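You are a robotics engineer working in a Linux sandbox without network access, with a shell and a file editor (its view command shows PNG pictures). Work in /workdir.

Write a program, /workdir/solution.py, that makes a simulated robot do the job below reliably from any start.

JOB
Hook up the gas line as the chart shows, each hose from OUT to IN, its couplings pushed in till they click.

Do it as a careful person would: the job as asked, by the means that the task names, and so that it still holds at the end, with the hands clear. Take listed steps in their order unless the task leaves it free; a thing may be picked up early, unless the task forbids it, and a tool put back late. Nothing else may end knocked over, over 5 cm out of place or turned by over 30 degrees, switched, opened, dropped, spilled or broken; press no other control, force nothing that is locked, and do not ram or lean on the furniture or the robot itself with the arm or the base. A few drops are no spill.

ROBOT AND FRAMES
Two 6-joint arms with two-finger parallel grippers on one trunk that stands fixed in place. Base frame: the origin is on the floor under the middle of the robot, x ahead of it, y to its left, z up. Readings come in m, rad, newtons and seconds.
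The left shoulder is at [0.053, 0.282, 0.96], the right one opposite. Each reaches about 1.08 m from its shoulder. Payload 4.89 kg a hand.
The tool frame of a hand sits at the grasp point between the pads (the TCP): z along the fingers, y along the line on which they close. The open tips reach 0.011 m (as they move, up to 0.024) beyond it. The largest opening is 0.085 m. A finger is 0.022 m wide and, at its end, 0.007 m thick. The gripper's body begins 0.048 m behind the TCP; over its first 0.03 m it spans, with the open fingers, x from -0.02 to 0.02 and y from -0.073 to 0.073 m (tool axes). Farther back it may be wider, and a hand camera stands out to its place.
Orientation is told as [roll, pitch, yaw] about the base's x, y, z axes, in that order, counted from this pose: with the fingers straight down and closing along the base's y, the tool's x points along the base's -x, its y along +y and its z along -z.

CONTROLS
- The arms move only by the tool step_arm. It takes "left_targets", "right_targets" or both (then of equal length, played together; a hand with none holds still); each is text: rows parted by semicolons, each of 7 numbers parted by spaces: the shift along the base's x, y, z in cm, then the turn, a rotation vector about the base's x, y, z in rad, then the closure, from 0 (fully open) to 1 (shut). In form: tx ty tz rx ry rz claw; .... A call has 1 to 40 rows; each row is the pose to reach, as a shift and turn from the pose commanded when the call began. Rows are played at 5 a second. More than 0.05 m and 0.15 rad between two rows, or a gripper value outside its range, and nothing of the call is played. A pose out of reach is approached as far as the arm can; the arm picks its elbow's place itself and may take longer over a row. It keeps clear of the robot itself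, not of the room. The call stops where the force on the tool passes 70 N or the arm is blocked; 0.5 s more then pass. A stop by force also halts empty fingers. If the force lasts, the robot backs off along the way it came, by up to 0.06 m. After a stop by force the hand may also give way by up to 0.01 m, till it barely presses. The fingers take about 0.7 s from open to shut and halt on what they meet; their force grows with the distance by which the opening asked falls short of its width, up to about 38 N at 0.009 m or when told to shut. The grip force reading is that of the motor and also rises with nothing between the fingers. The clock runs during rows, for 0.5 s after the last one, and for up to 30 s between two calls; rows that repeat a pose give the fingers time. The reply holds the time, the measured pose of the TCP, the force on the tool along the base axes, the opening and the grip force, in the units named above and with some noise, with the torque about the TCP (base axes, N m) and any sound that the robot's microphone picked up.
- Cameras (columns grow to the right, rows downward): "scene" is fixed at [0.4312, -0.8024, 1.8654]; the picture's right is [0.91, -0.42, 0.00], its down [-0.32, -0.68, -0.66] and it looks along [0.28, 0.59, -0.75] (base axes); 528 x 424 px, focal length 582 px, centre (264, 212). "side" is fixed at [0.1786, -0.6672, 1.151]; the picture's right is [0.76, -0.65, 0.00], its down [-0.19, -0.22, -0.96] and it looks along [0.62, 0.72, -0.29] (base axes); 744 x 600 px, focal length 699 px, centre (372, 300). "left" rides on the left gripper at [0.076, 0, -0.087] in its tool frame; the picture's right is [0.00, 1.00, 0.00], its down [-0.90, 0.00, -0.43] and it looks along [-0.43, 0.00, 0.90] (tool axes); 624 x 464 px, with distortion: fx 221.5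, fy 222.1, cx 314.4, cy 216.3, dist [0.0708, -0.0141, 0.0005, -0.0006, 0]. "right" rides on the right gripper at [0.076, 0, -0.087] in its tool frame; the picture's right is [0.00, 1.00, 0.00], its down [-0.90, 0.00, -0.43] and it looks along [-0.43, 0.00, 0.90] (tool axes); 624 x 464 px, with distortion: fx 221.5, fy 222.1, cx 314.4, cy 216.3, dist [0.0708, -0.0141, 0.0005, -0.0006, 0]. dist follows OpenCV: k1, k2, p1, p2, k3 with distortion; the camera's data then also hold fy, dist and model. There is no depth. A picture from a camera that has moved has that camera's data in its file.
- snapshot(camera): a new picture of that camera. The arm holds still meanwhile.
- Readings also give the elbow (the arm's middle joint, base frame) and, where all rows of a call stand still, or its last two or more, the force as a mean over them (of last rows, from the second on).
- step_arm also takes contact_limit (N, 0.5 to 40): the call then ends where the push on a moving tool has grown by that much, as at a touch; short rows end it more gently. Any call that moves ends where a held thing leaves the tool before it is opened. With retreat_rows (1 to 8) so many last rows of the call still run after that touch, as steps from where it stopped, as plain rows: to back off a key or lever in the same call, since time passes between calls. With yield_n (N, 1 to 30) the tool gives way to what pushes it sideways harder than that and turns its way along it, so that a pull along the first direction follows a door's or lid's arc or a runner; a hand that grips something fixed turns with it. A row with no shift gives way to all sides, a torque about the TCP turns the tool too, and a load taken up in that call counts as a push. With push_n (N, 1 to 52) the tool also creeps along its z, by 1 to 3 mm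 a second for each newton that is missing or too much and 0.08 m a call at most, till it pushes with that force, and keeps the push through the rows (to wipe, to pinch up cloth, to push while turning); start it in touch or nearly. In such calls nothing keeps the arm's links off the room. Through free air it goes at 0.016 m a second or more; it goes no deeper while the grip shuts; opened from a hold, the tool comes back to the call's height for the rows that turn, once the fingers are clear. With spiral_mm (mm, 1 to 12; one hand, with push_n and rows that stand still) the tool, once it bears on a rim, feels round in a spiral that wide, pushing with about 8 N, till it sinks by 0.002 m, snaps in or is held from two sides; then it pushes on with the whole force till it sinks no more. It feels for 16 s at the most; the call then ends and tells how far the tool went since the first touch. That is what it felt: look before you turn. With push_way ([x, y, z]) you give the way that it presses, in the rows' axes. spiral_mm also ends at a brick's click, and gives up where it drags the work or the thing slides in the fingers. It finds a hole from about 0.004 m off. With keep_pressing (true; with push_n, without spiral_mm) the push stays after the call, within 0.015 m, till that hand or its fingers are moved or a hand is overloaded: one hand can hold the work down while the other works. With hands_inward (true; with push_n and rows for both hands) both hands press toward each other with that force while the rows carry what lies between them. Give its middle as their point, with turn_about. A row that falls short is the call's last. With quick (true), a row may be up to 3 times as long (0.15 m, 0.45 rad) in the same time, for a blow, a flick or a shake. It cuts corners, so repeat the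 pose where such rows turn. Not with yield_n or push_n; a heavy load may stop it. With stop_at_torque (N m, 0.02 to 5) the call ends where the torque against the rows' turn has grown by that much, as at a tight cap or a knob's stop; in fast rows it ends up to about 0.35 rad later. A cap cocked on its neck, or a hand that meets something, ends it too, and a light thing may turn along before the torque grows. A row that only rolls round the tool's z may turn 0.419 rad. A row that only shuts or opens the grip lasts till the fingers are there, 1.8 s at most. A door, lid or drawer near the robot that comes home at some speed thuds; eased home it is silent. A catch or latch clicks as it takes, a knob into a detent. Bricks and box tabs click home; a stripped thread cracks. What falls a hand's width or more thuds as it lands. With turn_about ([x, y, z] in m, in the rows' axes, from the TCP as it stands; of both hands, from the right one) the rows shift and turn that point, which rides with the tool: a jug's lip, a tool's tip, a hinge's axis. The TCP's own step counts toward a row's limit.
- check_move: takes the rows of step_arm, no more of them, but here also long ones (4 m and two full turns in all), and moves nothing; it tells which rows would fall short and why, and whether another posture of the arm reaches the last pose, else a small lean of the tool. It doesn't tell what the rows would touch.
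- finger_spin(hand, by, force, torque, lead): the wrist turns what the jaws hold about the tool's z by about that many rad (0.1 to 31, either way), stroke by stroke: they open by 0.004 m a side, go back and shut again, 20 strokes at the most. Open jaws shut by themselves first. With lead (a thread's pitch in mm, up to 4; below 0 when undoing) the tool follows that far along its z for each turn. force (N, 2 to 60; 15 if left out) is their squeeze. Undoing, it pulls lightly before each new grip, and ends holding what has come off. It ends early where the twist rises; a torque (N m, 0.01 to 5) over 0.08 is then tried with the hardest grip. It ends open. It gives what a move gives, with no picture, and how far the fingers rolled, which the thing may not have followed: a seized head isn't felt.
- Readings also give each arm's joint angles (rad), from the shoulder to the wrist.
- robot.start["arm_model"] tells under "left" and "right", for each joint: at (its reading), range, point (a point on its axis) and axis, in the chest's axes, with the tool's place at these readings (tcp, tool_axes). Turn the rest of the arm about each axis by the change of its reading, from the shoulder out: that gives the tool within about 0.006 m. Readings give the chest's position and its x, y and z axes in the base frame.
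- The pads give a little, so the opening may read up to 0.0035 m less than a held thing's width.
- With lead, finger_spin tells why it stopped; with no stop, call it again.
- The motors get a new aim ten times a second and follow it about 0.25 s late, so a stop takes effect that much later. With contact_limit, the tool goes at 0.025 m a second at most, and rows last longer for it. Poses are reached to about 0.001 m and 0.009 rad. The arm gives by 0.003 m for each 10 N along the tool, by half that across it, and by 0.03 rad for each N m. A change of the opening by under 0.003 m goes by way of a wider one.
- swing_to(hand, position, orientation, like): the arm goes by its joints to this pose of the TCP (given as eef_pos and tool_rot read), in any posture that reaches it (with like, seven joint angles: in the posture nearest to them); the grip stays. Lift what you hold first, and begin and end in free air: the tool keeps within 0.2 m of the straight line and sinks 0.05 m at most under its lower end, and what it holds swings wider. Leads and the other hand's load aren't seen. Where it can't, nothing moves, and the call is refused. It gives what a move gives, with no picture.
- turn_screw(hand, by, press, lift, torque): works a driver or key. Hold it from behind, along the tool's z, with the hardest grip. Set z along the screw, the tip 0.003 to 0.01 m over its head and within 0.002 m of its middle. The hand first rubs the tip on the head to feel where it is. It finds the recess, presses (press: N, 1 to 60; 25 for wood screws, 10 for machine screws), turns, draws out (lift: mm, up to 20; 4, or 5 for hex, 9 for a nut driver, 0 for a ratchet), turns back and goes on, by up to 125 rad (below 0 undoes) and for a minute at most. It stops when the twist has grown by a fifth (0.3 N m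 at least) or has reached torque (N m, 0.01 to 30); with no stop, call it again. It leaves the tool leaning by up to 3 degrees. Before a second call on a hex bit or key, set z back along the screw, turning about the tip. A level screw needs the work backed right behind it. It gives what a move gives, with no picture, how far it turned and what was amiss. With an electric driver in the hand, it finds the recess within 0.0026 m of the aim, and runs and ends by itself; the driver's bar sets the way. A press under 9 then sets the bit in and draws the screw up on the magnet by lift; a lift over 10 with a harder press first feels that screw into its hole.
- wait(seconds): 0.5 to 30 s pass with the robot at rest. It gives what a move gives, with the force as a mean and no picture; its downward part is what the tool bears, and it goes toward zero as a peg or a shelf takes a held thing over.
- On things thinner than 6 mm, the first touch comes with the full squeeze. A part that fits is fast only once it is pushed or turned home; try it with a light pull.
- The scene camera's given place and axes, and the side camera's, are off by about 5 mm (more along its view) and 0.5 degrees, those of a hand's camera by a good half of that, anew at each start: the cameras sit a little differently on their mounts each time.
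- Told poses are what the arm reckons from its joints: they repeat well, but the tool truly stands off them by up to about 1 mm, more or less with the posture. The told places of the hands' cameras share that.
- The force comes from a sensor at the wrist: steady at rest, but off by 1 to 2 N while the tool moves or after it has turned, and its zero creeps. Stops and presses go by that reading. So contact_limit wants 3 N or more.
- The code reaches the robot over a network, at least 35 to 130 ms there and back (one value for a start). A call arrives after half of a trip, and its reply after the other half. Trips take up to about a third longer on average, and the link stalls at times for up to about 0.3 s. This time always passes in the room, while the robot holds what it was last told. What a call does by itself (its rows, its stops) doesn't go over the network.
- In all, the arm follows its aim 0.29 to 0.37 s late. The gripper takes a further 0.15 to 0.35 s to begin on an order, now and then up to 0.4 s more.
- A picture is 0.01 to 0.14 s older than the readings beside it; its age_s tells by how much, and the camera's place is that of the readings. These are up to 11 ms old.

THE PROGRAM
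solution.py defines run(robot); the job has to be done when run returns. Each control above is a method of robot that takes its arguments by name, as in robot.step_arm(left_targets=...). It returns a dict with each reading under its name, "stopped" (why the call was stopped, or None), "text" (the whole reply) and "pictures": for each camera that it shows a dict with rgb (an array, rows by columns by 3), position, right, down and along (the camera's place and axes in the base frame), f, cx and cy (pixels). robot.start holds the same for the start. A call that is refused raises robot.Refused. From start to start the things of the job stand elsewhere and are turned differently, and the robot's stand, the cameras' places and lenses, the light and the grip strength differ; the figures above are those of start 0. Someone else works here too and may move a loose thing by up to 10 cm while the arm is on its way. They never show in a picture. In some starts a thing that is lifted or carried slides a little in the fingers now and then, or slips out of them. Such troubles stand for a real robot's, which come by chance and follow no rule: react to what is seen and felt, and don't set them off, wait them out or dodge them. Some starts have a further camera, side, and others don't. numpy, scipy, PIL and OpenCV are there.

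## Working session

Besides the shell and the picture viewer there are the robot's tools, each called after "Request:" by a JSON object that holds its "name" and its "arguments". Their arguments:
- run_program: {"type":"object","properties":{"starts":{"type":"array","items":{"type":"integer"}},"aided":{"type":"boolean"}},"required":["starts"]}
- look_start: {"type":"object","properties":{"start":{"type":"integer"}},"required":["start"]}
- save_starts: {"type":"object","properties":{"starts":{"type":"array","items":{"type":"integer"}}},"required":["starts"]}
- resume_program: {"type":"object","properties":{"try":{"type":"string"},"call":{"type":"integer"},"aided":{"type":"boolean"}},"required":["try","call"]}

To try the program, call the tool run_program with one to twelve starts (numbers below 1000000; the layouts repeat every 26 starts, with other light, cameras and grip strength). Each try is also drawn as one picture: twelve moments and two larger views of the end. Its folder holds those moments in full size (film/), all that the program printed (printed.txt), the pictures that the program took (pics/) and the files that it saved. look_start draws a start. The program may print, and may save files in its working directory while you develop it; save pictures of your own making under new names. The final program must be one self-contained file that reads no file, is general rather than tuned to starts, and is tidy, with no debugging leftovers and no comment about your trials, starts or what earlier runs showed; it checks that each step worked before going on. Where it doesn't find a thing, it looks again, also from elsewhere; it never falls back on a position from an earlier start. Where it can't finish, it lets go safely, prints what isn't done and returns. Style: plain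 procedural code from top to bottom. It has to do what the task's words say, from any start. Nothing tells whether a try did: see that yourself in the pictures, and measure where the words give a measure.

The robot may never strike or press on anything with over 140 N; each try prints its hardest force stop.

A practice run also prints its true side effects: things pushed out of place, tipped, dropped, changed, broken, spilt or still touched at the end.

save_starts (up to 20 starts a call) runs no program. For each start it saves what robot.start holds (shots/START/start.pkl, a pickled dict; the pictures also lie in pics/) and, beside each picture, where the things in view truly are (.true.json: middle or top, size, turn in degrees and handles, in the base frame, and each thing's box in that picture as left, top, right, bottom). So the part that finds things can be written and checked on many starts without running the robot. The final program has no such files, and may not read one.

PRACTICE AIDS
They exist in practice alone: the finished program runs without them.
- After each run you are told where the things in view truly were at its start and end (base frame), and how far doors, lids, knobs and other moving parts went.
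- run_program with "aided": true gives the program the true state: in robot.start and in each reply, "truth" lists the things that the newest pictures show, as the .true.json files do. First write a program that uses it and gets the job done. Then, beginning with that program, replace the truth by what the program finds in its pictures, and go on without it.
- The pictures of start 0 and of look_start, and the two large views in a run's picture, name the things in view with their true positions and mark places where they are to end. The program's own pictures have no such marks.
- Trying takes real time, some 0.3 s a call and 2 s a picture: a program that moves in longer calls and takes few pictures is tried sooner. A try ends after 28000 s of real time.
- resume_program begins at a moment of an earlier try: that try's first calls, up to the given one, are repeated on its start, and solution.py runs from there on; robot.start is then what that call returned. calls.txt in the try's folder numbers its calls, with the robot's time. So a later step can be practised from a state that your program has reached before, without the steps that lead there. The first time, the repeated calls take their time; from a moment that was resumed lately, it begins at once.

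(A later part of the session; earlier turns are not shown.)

```bash
cd /workdir; cat src/60_plan.py; cat src/70_act.py
```

```text
# ---------------------------------------------------------------- planning

def grasp_pose(point, yaw, radius):
    """The pose that holds a sleeve or tube lying at this point, with the fingertips just over the bench."""
    lean = LEAN if radius == SLEEVE_RADIUS else 0.0
    depth = FINGERTIP + (FINGER_WIDTH / 2 * np.sin(lean) + 0.001 - radius) / np.cos(lean)
    return np.r_[point - depth * tool_axes(yaw, lean)[:, 2], yaw, lean]


def clearance(rig, pose):
    """How far the hand at this pose keeps from the units, the chart and the seated couplings."""
    boxes = rig["solids"] + [((-SLEEVE_TO, y - SLEEVE_RADIUS, 0), (0, y + SLEEVE_RADIUS, z + SLEEVE_RADIUS))
                             for _, y, z in rig["ports"][sorted(rig["latched"])]]
    low, high = np.array(boxes, float).transpose(1, 0, 2)
    points = (pose[:3] + HAND_POINTS @ tool_axes(*pose[3:]).T)[:, None]
    return np.linalg.norm(np.maximum(np.maximum(low - points, points - high), 0), axis=2).min()


def beads(hose):
    """Points along a hose, couplings included, as rows of x, y, z, radius and length from its first tail."""
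    path = hose["path"]
    lengths = np.arange(2 * len(path) - 1) * TRACE_STEP / 2
    tube = np.transpose([np.interp(lengths, lengths[::2], values) for values in path.T])
    parts = [np.c_[tube, np.full(len(tube), TUBE_RADIUS), lengths]]
    along = np.linspace(SLEEVE_FROM + 0.004, NOSE_TIP - 0.008, 6)
    for end, lengths in zip(hose["ends"], (-along, TUBE_LENGTH + along)):
        parts.append(np.c_[end["tail"] + np.outer(along, end["axis"]), np.full(6, SLEEVE_RADIUS), lengths])
    return np.vstack(parts)


def surroundings(hoses, hose, length, own_from=0.06):
    """The beads of the other hoses, and of this one beyond some length from a place on it."""
    own = beads(hose)
    return np.vstack([own[np.abs(own[:, 4] - length) > own_from]] + [beads(h) for h in hoses if h is not hose])


def room(point, yaw, radius, others):
    """How far other beads keep from the fingers that take hold here, and from the coupling if it is one."""
    others = others[others[:, 2] + others[:, 3] > point[2] - radius - DEEPER[radius]]
    along, across = [(others[:, :2] - point[:2]) @ heading(way)[:2] for way in (yaw, yaw + np.pi / 2)]
    sleeve = radius == SLEEVE_RADIUS
    boxes = [(along + sleeve * np.tan(LEAN) * (others[:, 2] - point[2] + radius), FINGER_WIDTH / 2,
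              GAPS[radius] / 2 + FINGER_THICKNESS)]
    if sleeve:
        boxes.append((along + GRIP_AT - NOSE_TIP / 2, NOSE_TIP / 2, radius))
    gaps = [np.maximum(np.abs(ahead) - length, np.abs(across) - width) for ahead, length, width in boxes]
    return np.min(gaps - others[:, 3], initial=1.0)


def length_at(hose, end):
    return -GRIP_AT if end is hose["ends"][0] else TUBE_LENGTH + GRIP_AT


def loop_of(rig, port):
    """The beads of the hose between this port and its partner, as it will roughly lie."""
    start, end = seated(rig, port)["tail"], seated(rig, partner_of(rig, port))["tail"]
    share = np.linspace(0, 1, 80)
    depth = 0.58 * np.sqrt(max(TUBE_LENGTH ** 2 - (end[1] - start[1]) ** 2, 0.01))
    return np.c_[start[0] - 3 * depth * share * (1 - share), start[1] + (end[1] - start[1]) * share ** 2 * (3 - 2 * share),
                 np.zeros(80), np.full(80, TUBE_RADIUS)]


def list_steps(rig, hoses):
    """The pluggings that could come next, as (hose, end, port).

    Loose hoses go to the open links in their order from left to right, each the way round that it is bent.
    """
    side = rig["ports"][:, 1]

    def misfit(match):
        return sum((h["path"][:, 1].mean() - side[list(link)].mean()) ** 2 - is_sure(h) for h, link in match)

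    steps = [(hose, end, partner_of(rig, other["port"])) for hose in hoses
             for end, other in itertools.permutations(hose["ends"]) if end["port"] is None and other["port"] is not None]
    loose = sorted((hose for hose in hoses if len(loose_ends(hose)) == 2), key=lambda hose: hose["path"][:, 1].mean())
    unused = sorted((link for link in rig["links"] if not set(link) & rig["latched"]), key=lambda link: side[list(link)].mean())
    size = min(len(loose), len(unused))
    matches = [list(zip(some, links)) for some in itertools.combinations(loose, size)
               for links in itertools.combinations(unused, size)]
    for hose, link in min(matches, key=misfit):
        turning = np.sum(wrap(np.diff(bearing(np.diff(hose["path"], axis=0)))))
        ports = sorted(link, key=lambda port: -side[port] * np.sign(turning))
        steps += [(hose, end, port) for end, port in zip(hose["ends"], ports)]
    return steps


def toward_partner(rig, port):
    return np.sign(rig["ports"][partner_of(rig, port), 1] - rig["ports"][port, 1])


def best_hoist(rig, hoses, hose, port):
    """How crowded it is where a hoisted hose's other end will lie, and the stretch (y from, y to) that is best for it."""
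    y, toward = rig["ports"][port, 1], toward_partner(rig, port)
    others = surroundings(hoses, hose, 0.0, np.inf)
    places = []
    for lead in HOIST_LEADS:
        spots = np.array([(HOIST_X - HANGS_BEHIND + dx, y + toward * (lead + HANGS_BESIDE)) for dx in (-0.02, 0.0, 0.02)])
        gaps = np.min(np.linalg.norm(others[:, None, :2] - spots, axis=2), 0, initial=1.0)
        places.append((3 * np.clip(1.4 - gaps / 0.05, 0, 1).mean() + lead, (y + toward * (lead + HOIST_STRETCH), y + toward * lead)))
    return min(places)


def trouble(rig, hoses, hose, end, port):
    """How much a plugging would hinder the later ones; a hose that is begun comes before all others."""
    cost = 0.7 * rig["setbacks"].count(port) + 10 * (not is_sure(hose))
    if partner_of(rig, port) in rig["latched"]:
        return cost - 8
    loop = loop_of(rig, port)
    for other in (h for h in hoses if h is not hose and loose_ends(h)):
        points = beads(other)[:, :2]
        cost += 3 * np.all((points > loop[:, :2].min(0) - 0.015) & (points < loop[:, :2].max(0) + [1, 0.015]), 1).mean()
        buried = [np.clip(1.3 - room(grip_point(e), bearing(e["axis"]), SLEEVE_RADIUS, loop) / 0.015, 0, 1)
                  for e in loose_ends(other) if clearance(rig, pose_at(handle_at(other, e))) > 0.005]
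        cost += 2 * min(buried, default=0.0) + sum(buried)
    astray = toward_partner(rig, port) * (rig["ports"][port, 1] - hose["path"][:, 1].mean())
    return cost + 8 * max(astray, 0) + best_hoist(rig, hoses, hose, port)[0]


def way_to_grasp(grasp):
    return [changed(grasp, z=TRAVEL), changed(grasp, z=HOVER + max(grasp[2] - 0.03, 0)), grasp]


def way_between(start, goal, height, lane):
    """Up, out to a lane in front of the units, along it and down on the goal."""
    out = min(start[0], lane, -0.13 if abs(start[3]) > 1.6 else lane)
    return [changed(start, z=height), changed(start, x=out, z=height), changed(goal, x=min(goal[0], lane), z=height),
            changed(goal, z=height), goal]


def port_pose(rig, port, grasp, handle, standoff):
    """The pose that holds a coupling level, its nose this far from the port, given the pose it was grasped with."""
    lean = grasp[4] - np.arcsin(handle["end"]["axis"][2])
    held = (handle["point"] - grasp[:3]) @ tool_axes(*grasp[3:])
    place = rig["ports"][port] - (NOSE_TIP - GRIP_AT + standoff) * INWARD + SAG * UP
    return np.r_[place - tool_axes(0.0, lean) @ held, 0.0, lean]


def way_to_port(grasp, handle, goal, stretch):
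    """From a grasp to a pose at a port, first out of any port that the nose is in.

    With a stretch, the hose is hoisted and drawn along it. That frees it of the others and lays its other end on top.
    """
    nose = handle["point"] + (NOSE_TIP - GRIP_AT) * handle["end"]["axis"]
    start = changed(grasp, x=grasp[0] - (nose[0] + 0.008) * (0 < nose[0] < 0.02 and nose[2] > 0.03))
    if stretch is None:
        return [start] + way_between(start, goal, CARRY, LANE)
    return [start, changed(start, z=CARRY), changed(start, x=HOIST_X, z=HOIST),
            *[changed(goal, x=HOIST_X, y=y, z=HOIST) for y in stretch],
            changed(goal, x=HOIST_X, z=CARRY), changed(goal, z=CARRY), goal]


def hands_for(y):
    return sorted(HANDS, key=lambda hand: -SIDE[hand] * y)


def handle_at(hose, end):
    """A place to take hold: its point, the hand's yaw, its radius, its length along the hose, and its coupling."""
    return {"point": grip_point(end), "yaw": bearing(end["axis"]), "radius": SLEEVE_RADIUS,
            "length": length_at(hose, end), "end": end}


def pose_at(handle):
    return grasp_pose(handle["point"], handle["yaw"], handle["radius"])


def room_at(hoses, hose, handle):
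    return room(handle["point"], handle["yaw"], handle["radius"], surroundings(hoses, hose, handle["length"]))


def is_free(rig, hoses, hose, handle):
    """Whether the fingers can take hold here; each round without a plan lets them come closer to other hoses."""
    return (handle["point"][0] > BENCH_FRONT and room_at(hoses, hose, handle) > -0.004 * rig["idle"]
            and clearance(rig, pose_at(handle)) > 0.005)


def plan_plugging(rig, hoses, hose, end, port):
    """A hand that can take this coupling cleanly and bring it to the port, its handle, and its stretch; or None."""
    handle = handle_at(hose, end)
    if not is_sure(hose) or not is_free(rig, hoses, hose, handle):
        return None
    stretch = None if partner_of(rig, port) in rig["latched"] else best_hoist(rig, hoses, hose, port)[1]
    yaws = [yaw for yaw in (handle["yaw"], handle["yaw"] - np.sign(handle["yaw"]) * 2 * np.pi) if abs(yaw) < 3.9]
    for hand, yaw in itertools.product(hands_for(handle["point"][1] + rig["ports"][port, 1]), yaws):
        grasp = pose_at(dict(handle, yaw=yaw))
        home = port_pose(rig, port, grasp, handle, -0.025)
        if in_reach(rig, hand, way_to_grasp(grasp) + way_to_port(grasp, handle, home, stretch) + [changed(home, z=TRAVEL)]):
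            return {"hand": hand, "handle": dict(handle, yaw=yaw), "port": port, "stretch": stretch}
    return None


def list_handles(rig, hoses, hose, end):
    """The free places on a hose, low ones near this end first, each with the yaw nearer to zero."""
    handles = [handle_at(hose, e) for e in hose["ends"] if e["port"] is None and e["score"] > 0.5]
    fixed = [length_at(hose, e) for e in hose["ends"] if e["port"] is not None]
    path = hose["path"]
    for k in range(2, len(path) - 2):
        way = unit(path[k + 2] - path[k - 2])
        if hose["shown"][k] and abs(way[2]) < 0.35 and all(abs(k * TRACE_STEP - length) > 0.15 for length in fixed):
            handles.append({"point": changed(path[k], z=TUBE_RADIUS) if path[k, 2] < 0.012 else path[k],
                            "yaw": bearing(way), "radius": TUBE_RADIUS, "length": k * TRACE_STEP, "end": None})
    handles = [dict(handle, yaw=wrap(2 * handle["yaw"]) / 2) for handle in handles]
    return sorted((handle for handle in handles if is_free(rig, hoses, hose, handle)),
                  key=lambda handle: abs(handle["length"] - length_at(hose, end)) + 2 * handle["point"][2])


def list_spots(rig, hoses, hose, end, port, handle):
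    """Poses at which to lay the handle down so that the end comes free, best first."""
    wanted = handle_at(hose, end)
    wanted["point"][0] = max(wanted["point"][0], BENCH_FRONT - 0.10)
    apart = abs(handle["length"] - wanted["length"])
    fixed = next((e for e in hose["ends"] if e["port"] is not None), None)
    others = surroundings(hoses, hose, wanted["length"], TUBE_LENGTH - 0.15 if fixed else 1.0)
    pull = 6.0 * is_free(rig, hoses, hose, wanted)
    turns = {0.0} | {np.clip(-wanted["yaw"], -most, most) for most in (0.8, 1.6) if apart < 0.08}
    spots = []
    for dx, dy, turn in itertools.product(np.arange(-9, 9) * 0.025, np.arange(-8, 9) * 0.025, turns):
        laid = dict(handle, point=changed(handle["point"], z=handle["radius"]) + [dx, dy, 0], yaw=handle["yaw"] + turn)
        point = laid["point"] + Rotation.from_euler("z", turn).apply(wanted["point"] - handle["point"])
        point[2] = SLEEVE_RADIUS
        yaw, shift = wanted["yaw"] + turn, np.hypot(dx, dy)
        if shift < 0.03 + 0.1 * apart or min(point[0], laid["point"][0]) < BENCH_FRONT + 0.04:
            continue
        cost = 2 * shift + 0.3 * abs(yaw) + pull * np.linalg.norm(point - rig["ports"][port] + 0.12 * INWARD)
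        cost += 5 * max(point[0] - LANE, 0)
        if fixed:
            if np.linalg.norm(laid["point"] - fixed["tail"]) > 0.7 * abs(handle["length"] - length_at(hose, fixed)):
                continue
            beside = (point[1] - fixed["tail"][1]) * toward_partner(rig, fixed["port"])
            cost += 30 * abs(abs(beside) - np.clip(abs(beside), *TRAILING)) + 3 * (beside < 0)
        if clearance(rig, pose_at(laid)) < 0.01:
            continue
        cost += 3 * np.clip(1 - room(point, yaw, SLEEVE_RADIUS, others) / 0.02, 0, 1.5)
        cost += 4 * max(1 - clearance(rig, grasp_pose(point, yaw, SLEEVE_RADIUS)) / (0.03 + 0.15 * apart), 0)
        cost += 0.5 * (room(laid["point"], laid["yaw"], laid["radius"], others) < 0)
        spots.append((cost, pose_at(laid)))
    return [pose for _, pose in sorted(spots, key=lambda spot: spot[0])]


def plan_shift(rig, hoses, hose, end, port):
    """A hand, a handle and a way that lay this end where it can be taken; or None."""
    handles = list_handles(rig, hoses, hose, end)
    skipped = 3 * rig["setbacks"].count(port) % max(len(handles), 1)
    for handle in (handles[skipped:] + handles[:skipped])[::4][:5]:
        grasp = pose_at(handle)
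        hands = [hand for hand in hands_for(grasp[1]) if in_reach(rig, hand, way_to_grasp(grasp))]
        if not hands:
            continue
        drawn = grasp + np.r_[0.005 * UP, 0, 0]
        if room_at(hoses, hose, handle_at(hose, end)) < 0:
            way = heading(handle["yaw"])
            back = drawn + np.r_[0.04 * way * np.sign(way @ (handle["point"] - grip_point(end))), 0, 0]
            drawn = back if clearance(rig, back) > 0.005 else drawn
        for spot, hand in itertools.product(list_spots(rig, hoses, hose, end, port, handle)[:24:3], hands):
            way = [drawn] + way_between(drawn, spot, CARRY - 0.015, LANE - 0.01)
            if in_reach(rig, hand, way_to_grasp(grasp) + way):
                return {"hand": hand, "handle": handle, "port": port, "way": way}
    return None


def choose(rig, hoses):
    """The plan for the best thing to do next: a plugging, or a shift (with a way) that makes one possible."""
    options = [(trouble(rig, hoses, *step) + extra, planner, step) for step in list_steps(rig, hoses)
               for planner, extra in ((plan_plugging, 0.0), (plan_shift, SHIFT_TROUBLE))]
    for _, planner, step in sorted(options, key=lambda option: option[0]):
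        plan = planner(rig, hoses, *step)
        if plan:
            return plan
    return None


# ---------------------------------------------------------------- handling

def look_closer(rig, hand, handle):
    """The handle as the hand sees it from just above, or None if it is no longer there."""
    view, point, end = look(rig, hand), handle["point"], handle["end"]
    if end is None:
        across = heading(handle["yaw"] + np.pi / 2)
        amber = sample(view, view["amber"], grid(point, across, heading(handle["yaw"]), 0.008, 0.006, 0.001)).mean(0)
        if amber.max() < 0.6:
            return None
        return dict(handle, point=point + across * np.average(np.linspace(-0.008, 0.008, 17), weights=amber ** 2))
    if point[2] < 2 * SLEEVE_RADIUS:  # it rests on the bench: flat, or on an edge of its sleeve
        rise = 0.0 if -0.07 < end["axis"][2] < 0.13 else end["axis"][2]
        height = SLEEVE_RADIUS + max((GRIP_AT - SLEEVE_TO) * rise, (GRIP_AT - SLEEVE_FROM) * rise)
        axis = heading(bearing(end["axis"]), rise)
        end = dict(end, axis=axis, tail=changed(point, z=height) - GRIP_AT * axis)
    fit = fit_coupling(rig, [view], end, [0.004, 0.004, 0, 0.1, 0])
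    if fit["score"] < 0.3 or np.linalg.norm(grip_point(fit) - point) > 0.012:
        return None
    return dict(handle, point=grip_point(fit), yaw=handle["yaw"] + wrap(bearing(fit["axis"]) - bearing(end["axis"])), end=fit)


def holds(rig, hand, handle):
    return abs(rig["reading"][hand + "_width"] + 0.0005 - 2 * handle["radius"]) < 0.003


def set_down(rig, hand, pose, gap):
    """Go down on a pose, feeling for anything in the way; says whether nothing was."""
    here = measured(rig, hand)[0]
    if here[2] > pose[2] + 0.04:
        move(rig, {hand: [changed(pose, z=here[2]), changed(pose, z=pose[2] + 0.035)]}, gap, step=0.03)
    if move(rig, {hand: [pose]}, gap, step=0.005, contact_limit=8):
        return True
    here = measured(rig, hand)[0]
    move(rig, {hand: [changed(here, z=here[2] + 0.002)]}, gap)
    return False


def take(rig, hand, planned):
    """Look at a handle again and grasp it; gives it as it was found and the hand's pose on it, or None."""
    gap, (high, hover, _) = GAPS[planned["radius"]], way_to_grasp(pose_at(planned))
    handle = None
    for way in ([high, hover], [changed(hover, x=hover[0] - 0.04, z=hover[2] + 0.03)]):
        if handle is None and move(rig, {hand: way}, gap):
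            handle = look_closer(rig, hand, planned)
    if handle is None or clearance(rig, pose_at(handle)) < 0.002:
        return None
    low = changed(handle["point"], z=max(handle["point"][2] - DEEPER[handle["radius"]], handle["radius"]))
    set_down(rig, hand, pose_at(dict(handle, point=low)), gap)
    if measured(rig, hand)[0][2] > pose_at(handle)[2] + 0.003:
        return None
    set_fingers(rig, hand, 0.0)
    return (handle, measured(rig, hand)[0]) if holds(rig, hand, handle) else None


def slide_since(rig, hand, first, end):
    """How far the held coupling's tail has moved in the hand's picture since the first view of it."""
    strip = grid(end["tail"] + TUBE_RADIUS * UP, unit(np.cross(UP, end["axis"])), end["axis"], 0.002, 0.012, 0.0005)
    before, now = [np.minimum(sample(first, view["amber"], strip).max(1) / 0.7, 1).sum() for view in (first, look(rig, hand))]
    return 0.0005 * abs(now - before)


def clicked(rig):
    return rig["heard"][-1:] == ["snap"]


def feel_in(rig, hand, ready):
    """From a pose before the port, feel gently for its bore; says whether the nose is in."""
    play(rig, {hand: still(0.0, 2)}, push_n=FEELING_FORCE, push_way=rig["axes"][0].tolist(), spiral_mm=7)
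    return clicked(rig) or measured(rig, hand)[0][0] > ready[0] + STANDOFF + 0.002


def push_home(rig, hand, port, held):
    """Level a coupling whose nose is in the bore and push it; says whether it clicked. held is its grip point in tool axes."""
    here, axes = measured(rig, hand)
    point, bore = here[:3] + axes @ held, rig["ports"][port] + SAG * UP
    lean = here[4] + np.clip((point[2] - bore[2]) / (NOSE_TIP - GRIP_AT), -0.2, 0.2)
    level = np.r_[changed(point, z=bore[2]) - tool_axes(0.0, lean) @ held, 0.0, lean]
    home = changed(level, x=level[0] + bore[0] - (SLEEVE_TO - GRIP_AT) - point[0] + OVERPUSH)
    move(rig, {hand: [level, home]}, 0.0, step=0.0015, contact_limit=PUSHING_FORCE)
    return clicked(rig)


def lay_back(rig, hand, handle, grasp):
    """Lay a held coupling down again where it was taken, or in front of the units if that was at a port."""
    here = measured(rig, hand)[0]
    clear = changed(here, x=min(here[0], LANE))
    spot = grasp_pose(changed(handle["point"], x=min(handle["point"][0], -0.08), z=SLEEVE_RADIUS), grasp[3], SLEEVE_RADIUS)
    move(rig, {hand: [clear]}, 0.0, step=0.004 if here[2] < CARRY else 0.025)
    if move(rig, {hand: way_between(clear, spot, CARRY, LANE)[:-1]}, 0.0, step=0.025):
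        set_down(rig, hand, spot, 0.0)


def plug(rig, hand, port, handle, grasp, stretch):
    """Carry the held coupling to the port and latch it; says whether it clicked. One that has shifted isn't pushed."""
    first, ready = look(rig, hand), port_pose(rig, port, grasp, handle, STANDOFF)
    held = (handle["point"] - grasp[:3]) @ tool_axes(*grasp[3:])

    def held_as_before():
        return holds(rig, hand, handle) and slide_since(rig, hand, first, handle["end"]) < MOST_SLIDE

    if not move(rig, {hand: way_to_port(grasp, handle, ready, stretch)[:-1]}, 0.0, step=0.025):
        return False
    for rise in (0.0, -0.004, 0.004):
        if not (move(rig, {hand: [changed(ready, z=ready[2] + rise)]}, 0.0, step=0.005, contact_limit=12) and held_as_before()):
            return False
        if feel_in(rig, hand, ready):
            return clicked(rig) or any(held_as_before() and push_home(rig, hand, port, held) for _ in range(2))
        move(rig, {hand: [changed(measured(rig, hand)[0], x=ready[0])]}, 0.0, step=0.004)
    return False


def shift_hose(rig, hand, handle, way):
    """Carry the held part of a hose along a way and lay it down at its end."""
    carried = move(rig, {hand: way[:-1]}, 0.0, step=0.02) and holds(rig, hand, handle)
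    if carried:
        set_down(rig, hand, changed(way[-1], z=way[-1][2] + 0.002), 0.0)
    return carried


def withdraw(rig, hand, gap):
    """Let go and rise straight up."""
    if rig["reading"][hand + "_width"] < gap - 0.003:
        set_fingers(rig, hand, gap)
    here = measured(rig, hand)[0]
    move(rig, {hand: [changed(here, z=max(here[2], TRAVEL))]}, gap, step=0.035)


def hook_up(rig):
    """Survey the bench and do the best next thing, round after round, till all links are made."""
    for number in itertools.count():
        hoses = survey(rig)
        if not unfinished(rig) or number == MOST_ROUNDS:
            return
        plan = choose(rig, hoses)
        rig["idle"] = 0 if plan else rig["idle"] + 1
        if rig["idle"] > len(VIEW_SHIFTS):
            return
        if plan is None:
            continue
        hand, port = plan["hand"], plan["port"]
        held = take(rig, hand, plan["handle"])
        if held and "way" in plan:
            shift_hose(rig, hand, held[0], plan["way"])
        elif held and plug(rig, hand, port, *held, plan["stretch"]):
            rig["latched"].add(port)
        elif held and rig["reading"][hand + "_width"] > 0.003:
            lay_back(rig, hand, *held)
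        withdraw(rig, hand, GAPS[plan["handle"]["radius"]])
        if port not in rig["latched"]:
            rig["setbacks"].append(port)


def run(robot):
    rig = {"robot": robot, "reading": robot.start, "heard": [], "latched": set(), "setbacks": [], "idle": 0,
           "origin": np.zeros(3), "axes": np.eye(3), "mounts": {hand: np.zeros(6) for hand in HANDS}}
    if not study_rig(rig):
        print("Not done: the ports or the chart could not be made out, so no hose is plugged in.")
        return
    try:
        hook_up(rig)
    except robot.Refused as refusal:
        print("A move was refused:", refusal)
        for hand in HANDS:
            withdraw(rig, hand, GAPS[SLEEVE_RADIUS])
    for out_port, in_port in unfinished(rig):
        print(f"Not done: the hose from port {out_port + 1} (OUT) to port {in_port + 1} (IN), counted from the left.")
    if not unfinished(rig):
        print("The gas line is hooked up as the chart shows.")
```

```bash
cd /workdir; cat src/20_cam.py src/30_ports.py
```

```text
# ---------------------------------------------------------------- geometry and cameras

def unit(v):
    v = np.asarray(v, float)
    return v / np.maximum(np.linalg.norm(v, axis=-1, keepdims=True), 1e-12)


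def heading(yaw, pitch=0.0):
    """The unit vector with this bearing and rise."""
    yaw, pitch = np.broadcast_arrays(yaw, pitch)
    return np.stack([np.cos(yaw) * np.cos(pitch), np.sin(yaw) * np.cos(pitch), np.sin(pitch)], -1)


def bearing(v):
    return np.arctan2(v[..., 1], v[..., 0])


def wrap(angle):
    return (angle + np.pi) % (2 * np.pi) - np.pi


def mounted(view, mount):
    """The view with its camera shifted and turned (in its own axes) by the mounting error."""
    return dict(view, place=view["place"] + mount[:3] @ view["axes"],
                axes=Rotation.from_rotvec(mount[3:]).as_matrix() @ view["axes"])


def project(view, points):
    """Pixel columns and rows of points; off the picture for what lies behind the camera."""
    u, v, depth = np.moveaxis((np.asarray(points) - view["place"]) @ (view["lens"] @ view["axes"]).T, -1, 0)
    ahead, depth = depth > 0.01, np.maximum(depth, 0.01)
    return np.where(ahead, u / depth, -99.0), np.where(ahead, v / depth, -99.0)


def rays(view, pixels):
    pixels = np.reshape(pixels, (-1, 2))
    return unit(np.c_[pixels, np.ones(len(pixels))] @ np.linalg.inv(view["lens"]).T @ view["axes"])


def sample(view, image, points, outside=0.0):
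    """Values of an image of this view at the places where the points show."""
    u, v = project(view, points)
    count, width = u.size, 4096
    maps = np.zeros((2, -(-count // width) * width), np.float32)
    maps[0, :count], maps[1, :count] = u.ravel(), v.ravel()
    values = cv2.remap(image, maps[0].reshape(-1, width), maps[1].reshape(-1, width), cv2.INTER_LINEAR,
                       borderValue=(outside,) * 4)
    return values.reshape((-1,) + image.shape[2:])[:count].reshape(u.shape + image.shape[2:])


def grid(centre, across, upward, half_width, half_height, step):
    """Points of an upright patch, laid out like a picture of it."""
    columns = np.arange(-round(half_width / step), round(half_width / step) + 1) * step
    rows = np.arange(round(half_height / step), -round(half_height / step) - 1, -1) * step
    return centre + columns[None, :, None] * across + rows[:, None, None] * upward


def meet(origins, directions):
    """The point nearest to all these rays."""
    normals = [np.eye(3) - np.outer(d, d) for d in directions]
    return np.linalg.solve(sum(normals), sum(n @ o for n, o in zip(normals, origins)))


def peaks(score, reach, least):
    """Rows and columns of the local maxima, best first."""
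    top = cv2.dilate(score, np.ones((2 * reach + 1,) * 2, np.uint8))
    found = np.argwhere((score >= top) & (score > least))
    return found[np.argsort(-score[tuple(found.T)])]


def make_view(picture, hand):
    """A hand camera's picture without distortion, balanced so that the room's grey is 1, and its feature maps."""
    lens = np.array([[picture["f"], 0, picture["cx"]], [0, picture.get("fy", picture["f"]), picture["cy"]], [0, 0, 1]])
    height, width = picture["rgb"].shape[:2]
    u, v = cv2.initUndistortRectifyMap(lens, np.array(picture.get("dist", np.zeros(5)), float), None, lens,
                                       (width, height), cv2.CV_32FC1)
    rgb = cv2.remap(picture["rgb"], u, v, cv2.INTER_CUBIC, borderMode=cv2.BORDER_REPLICATE).astype(np.float32) + 4
    upper = rgb[:height // 2]
    rgb /= 3 * np.median((upper / upper.sum(2, keepdims=True)).reshape(-1, 3), 0) * np.median(upper)

    zone = np.zeros((height, width), np.uint8)
    for side in (1, -1):
        cv2.fillPoly(zone, [np.int32(FINGER_ZONE * [side, 1] + lens[:2, 2])], 1)
    dark = cv2.morphologyEx(np.uint8(cv2.blur(rgb.max(2), (3, 3)) < 0.45) & zone, cv2.MORPH_OPEN, np.ones((5, 5)))
    fingers = cv2.dilate(dark, cv2.getStructuringElement(cv2.MORPH_ELLIPSE, (21, 21)))
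    beyond = (u < 2) | (u > width - 3) | (v < 2) | (v > height - 3)

    red, green, blue = np.moveaxis(cv2.GaussianBlur(rgb, (0, 0), 0.5), 2, 0)
    hue = (red - green) / np.maximum(red - blue, 1e-3)
    warmth = (red - blue) / (red + green + blue)
    creamy = np.clip(cv2.GaussianBlur(np.clip(warmth, -0.03, 0.04), (0, 0), 0.7), -0.005, 0.02)
    return {"hand": hand, "lens": lens, "place": np.array(picture["position"], float),
            "axes": np.array([picture["right"], picture["down"], picture["along"]], float),
            "rgb": rgb, "hidden": np.float32(fingers | beyond),
            "amber": np.clip((warmth - 0.04) / 0.27, 0, 1) * np.clip((0.29 - abs(hue - 0.56)) / 0.1, 0, 1),
            "pale": np.log(np.minimum(np.minimum(red, green), 1.1 * blue)) + 12 * creamy}

# ---------------------------------------------------------------- ports, units and the chart

def ring_match(view, points, step):
    """How much each place of a patch looks like a port: a grey ring round a dark bore, on paint."""
    half = round(0.015 / step)
    radius = np.hypot(*np.mgrid[-half:half + 1, -half:half + 1]) * step
    soft = max(step, 0.0015)
    ring = np.clip((RING_RADIUS - radius) / soft + 0.5, 0, 1) * np.clip((radius - BORE_RADIUS) / soft + 0.5, 0, 1)
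    grey = sample(view, view["rgb"].min(2), points)
    grey[::2] += 0.03  # a ripple, so that blank patches match nothing
    return np.pad(cv2.matchTemplate(grey, ring.astype(np.float32), cv2.TM_CCOEFF_NORMED), half)


def find_rings(view):
    """Pixels of the row of ports in a view from the front, from left to right."""
    best, best_score = np.zeros((0, 3)), 0.0
    for distance in 0.2 * 1.06 ** np.arange(22):
        centre = view["place"] + distance * np.array([1.0, 0.0, -0.6])
        points = grid(centre, np.array([0.0, -1.0, 0.0]), UP, 1.6 * distance, 0.55 * distance, 0.002)
        score = ring_match(view, points, 0.002)
        found = peaks(score, 19, 0.63)[:16]
        places, scores = points[tuple(found.T)], score[tuple(found.T)]
        for a, b in itertools.combinations(places, 2):
            line = unit(b - a)
            in_row = np.linalg.norm(np.cross(places - a, line), axis=1) < 0.005
            total = np.sum(scores[in_row] - 0.5)
            if abs(line[2]) < 0.25 and total > best_score:
                best, best_score = places[in_row], total
    return np.stack(project(view, best[np.argsort(-best[:, 1])]), -1)


def refine_ring(view, place, across, reach):
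    """The pixel of the port that lies within reach of this place, or None."""
    points = grid(place, across, UP, 0.016 + reach, 0.016 + reach, 0.0005)
    score = ring_match(view, points, 0.0005)
    row, column = np.unravel_index(np.argmax(score), score.shape)
    around = grid(points[row, column], across, UP, 0.014, 0.014, 0.002)
    if score[row, column] < 0.65 or sample(view, view["hidden"], around, 1.0).max() > 0:
        return None
    return np.array(project(view, points[row, column]))


def row_axes(places):
    """The level directions into the units and along their row, to the right."""
    across = np.linalg.svd(places[:, :2] - places[:, :2].mean(0))[2][0]
    across = np.r_[across, 0.0] * -np.sign(across[1])
    return np.cross(UP, across), across


def adjust(views, sightings, places):
    """Fit the ports and both hand cameras' mounts to the sightings (view, port, pixel)."""
    count = len(places)

    def unpack(x):
        return dict(zip(HANDS, x[:12].reshape(2, 6))), x[12:12 + 3 * count].reshape(-1, 3), x[12 + 3 * count:].reshape(-1, 3)

    def misfit(x):
        mounts, ports, slack = unpack(x)
        seen = [mounted(view, mounts[view["hand"]]) for view in views]
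        pixels = [np.stack(project(view, ports + shift), -1) for view, shift in zip(seen, slack)]
        off = ports - ports.mean(0)
        return np.concatenate([np.ravel([pixels[v][k] - pixel for v, k, pixel in sightings]) / 0.35,
                               (x[:12].reshape(2, 6) / [0.003, 0.003, 0.006, 0.005, 0.005, 0.005]).ravel(),
                               slack.ravel() / 0.0004, off[:, 2] / 0.0005, off @ row_axes(ports)[0] / 0.001])

    start = np.concatenate([np.zeros(12), places.ravel(), np.zeros(3 * len(views))])
    fit = least_squares(misfit, start, loss="soft_l1", f_scale=2.0, x_scale=0.001)
    mounts, ports, _ = unpack(fit.x)
    return mounts, ports, 0.35 * np.sqrt(np.mean(fit.fun[:2 * len(sightings)] ** 2))


def first_ports(views):
    """Rough places of the ports from a pair of front views, or None if these disagree."""
    rings = [find_rings(view) for view in views]
    if len(rings[0]) != len(rings[1]) or len(rings[0]) < 2 or len(rings[0]) % 2:
        return None
    origins = [view["place"] for view in views]
    places = np.array([meet(origins, pair) for pair in zip(*[rays(v, r) for v, r in zip(views, rings)])])
    off = places - places.mean(0)
    if np.abs(off[:, 2]).max() > 0.012 or np.abs(off @ row_axes(places)[0]).max() > 0.015:
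        return None
    return places


def calibrate(views, places):
    """Exact ports, camera mounts and the fit's error in pixels; the first two views are the front pair."""
    mounts = {hand: np.zeros(6) for hand in HANDS}
    for used, reach in ((2, 0.010), (len(views), 0.014), (len(views), 0.005)):
        across = row_axes(places)[1]
        sightings = [(v, k, refine_ring(mounted(view, mounts[view["hand"]]), place, across, reach))
                     for v, view in enumerate(views[:used]) for k, place in enumerate(places)
                     if unit(place - view["place"]) @ np.cross(UP, across) > 0.45]
        sightings = [s for s in sightings if s[2] is not None]
        if len(sightings) < len(places):
            return mounts, places, np.inf
        mounts, places, error = adjust(views[:used], sightings, places)
    return mounts, places, error


def read_units(views, places):
    """The units from left to right: their paint, and which of their ports is labelled IN and which OUT."""
    inward, across = row_axes(places)
    units = []
    for k, place in enumerate(places):
        face = grid(place + 0.006 * UP, across, UP, 0.018, 0.021, 0.001)
        clear = [v for v in views if sample(v, v["hidden"], face, 1.0).max() == 0]
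        if not clear:
            return None
        view = max(clear, key=lambda v: (unit(place - v["place"]) @ inward) ** 2 / np.linalg.norm(place - v["place"]))
        patch = sample(view, view["rgb"], face)
        paint = np.median(patch[14:, np.r_[:4, -4:0]].reshape(-1, 3), 0)
        ink = np.linalg.norm(patch[:12] - paint, axis=2).mean(0)
        label = "OUT" if min(ink[3:7].mean(), ink[-7:-3].mean()) > 0.45 * ink[11:-11].mean() else "IN"
        if k == 0 or np.linalg.norm(place - places[k - 1]) > 0.65 * UNIT_WIDTH:
            units.append({"paint": paint})
        if label in units[-1]:
            return None
        units[-1][label] = k
    return units


def find_tiles(view, units, places):
    """For each unit, the pixel of the tile with its paint on the chart; None if there's no such row."""
    rgb = cv2.GaussianBlur(view["rgb"], (0, 0), 0.6)
    paints = np.array([u["paint"] for u in units])
    tint = (rgb / rgb.sum(2, keepdims=True))[:, :, None] - paints / paints.sum(1, keepdims=True)
    nearest = np.linalg.norm(tint, axis=3).argmin(2)
    paper = cv2.dilate(rgb.min(2), np.ones((31, 31)))
    inked = (rgb.min(2) < 0.62 * paper) & (view["hidden"] == 0)
    over_units = unit(places.mean(0) + 0.13 * UP - view["place"])[2]
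    choices = []
    for k in range(len(units)):
        density = cv2.blur(np.float32(inked & (nearest == k)), (13, 13))
        _, _, stats, centres = cv2.connectedComponentsWithStats(np.uint8(density > 0.3))
        choices.append([(c, np.sqrt(area)) for (_, _, w, h, area), c in zip(stats[1:], centres[1:])
                        if area > 120 and 0.5 < w / h < 2 and rays(view, c)[0, 2] > over_units])
    best, best_flaw = None, 0.5
    for tiles in itertools.product(*choices):
        pixels, sizes = np.array([t[0] for t in tiles]), np.array([t[1] for t in tiles])
        steps = np.diff(pixels[np.argsort(pixels[:, 0])], axis=0)
        flaw = np.abs(steps - steps.mean(0)).max() / np.linalg.norm(steps.mean(0)) + sizes.std() / sizes.mean()
        if flaw < best_flaw:
            best, best_flaw = pixels, flaw
    return best


def read_chart(views, units, places):
    """The links (OUT port, IN port) in the chart's order, and the places of its tiles; None if unclear."""
    pixels = [find_tiles(view, units, places) for view in views]
    if any(p is None for p in pixels):
        return None
    bundles = [rays(view, p) for view, p in zip(views, pixels)]
    orders = [list(np.argsort(-bearing(bundle))) for bundle in bundles]
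    chain = [units[k] for k in orders[0]]
    links = [(a.get("OUT"), b.get("IN")) for a, b in zip(chain, chain[1:])]
    if orders[0] != orders[1] or {p for link in links for p in link} != set(range(len(places))):
        return None
    return links, np.array([meet([view["place"] for view in views], pair) for pair in zip(*bundles)])
```

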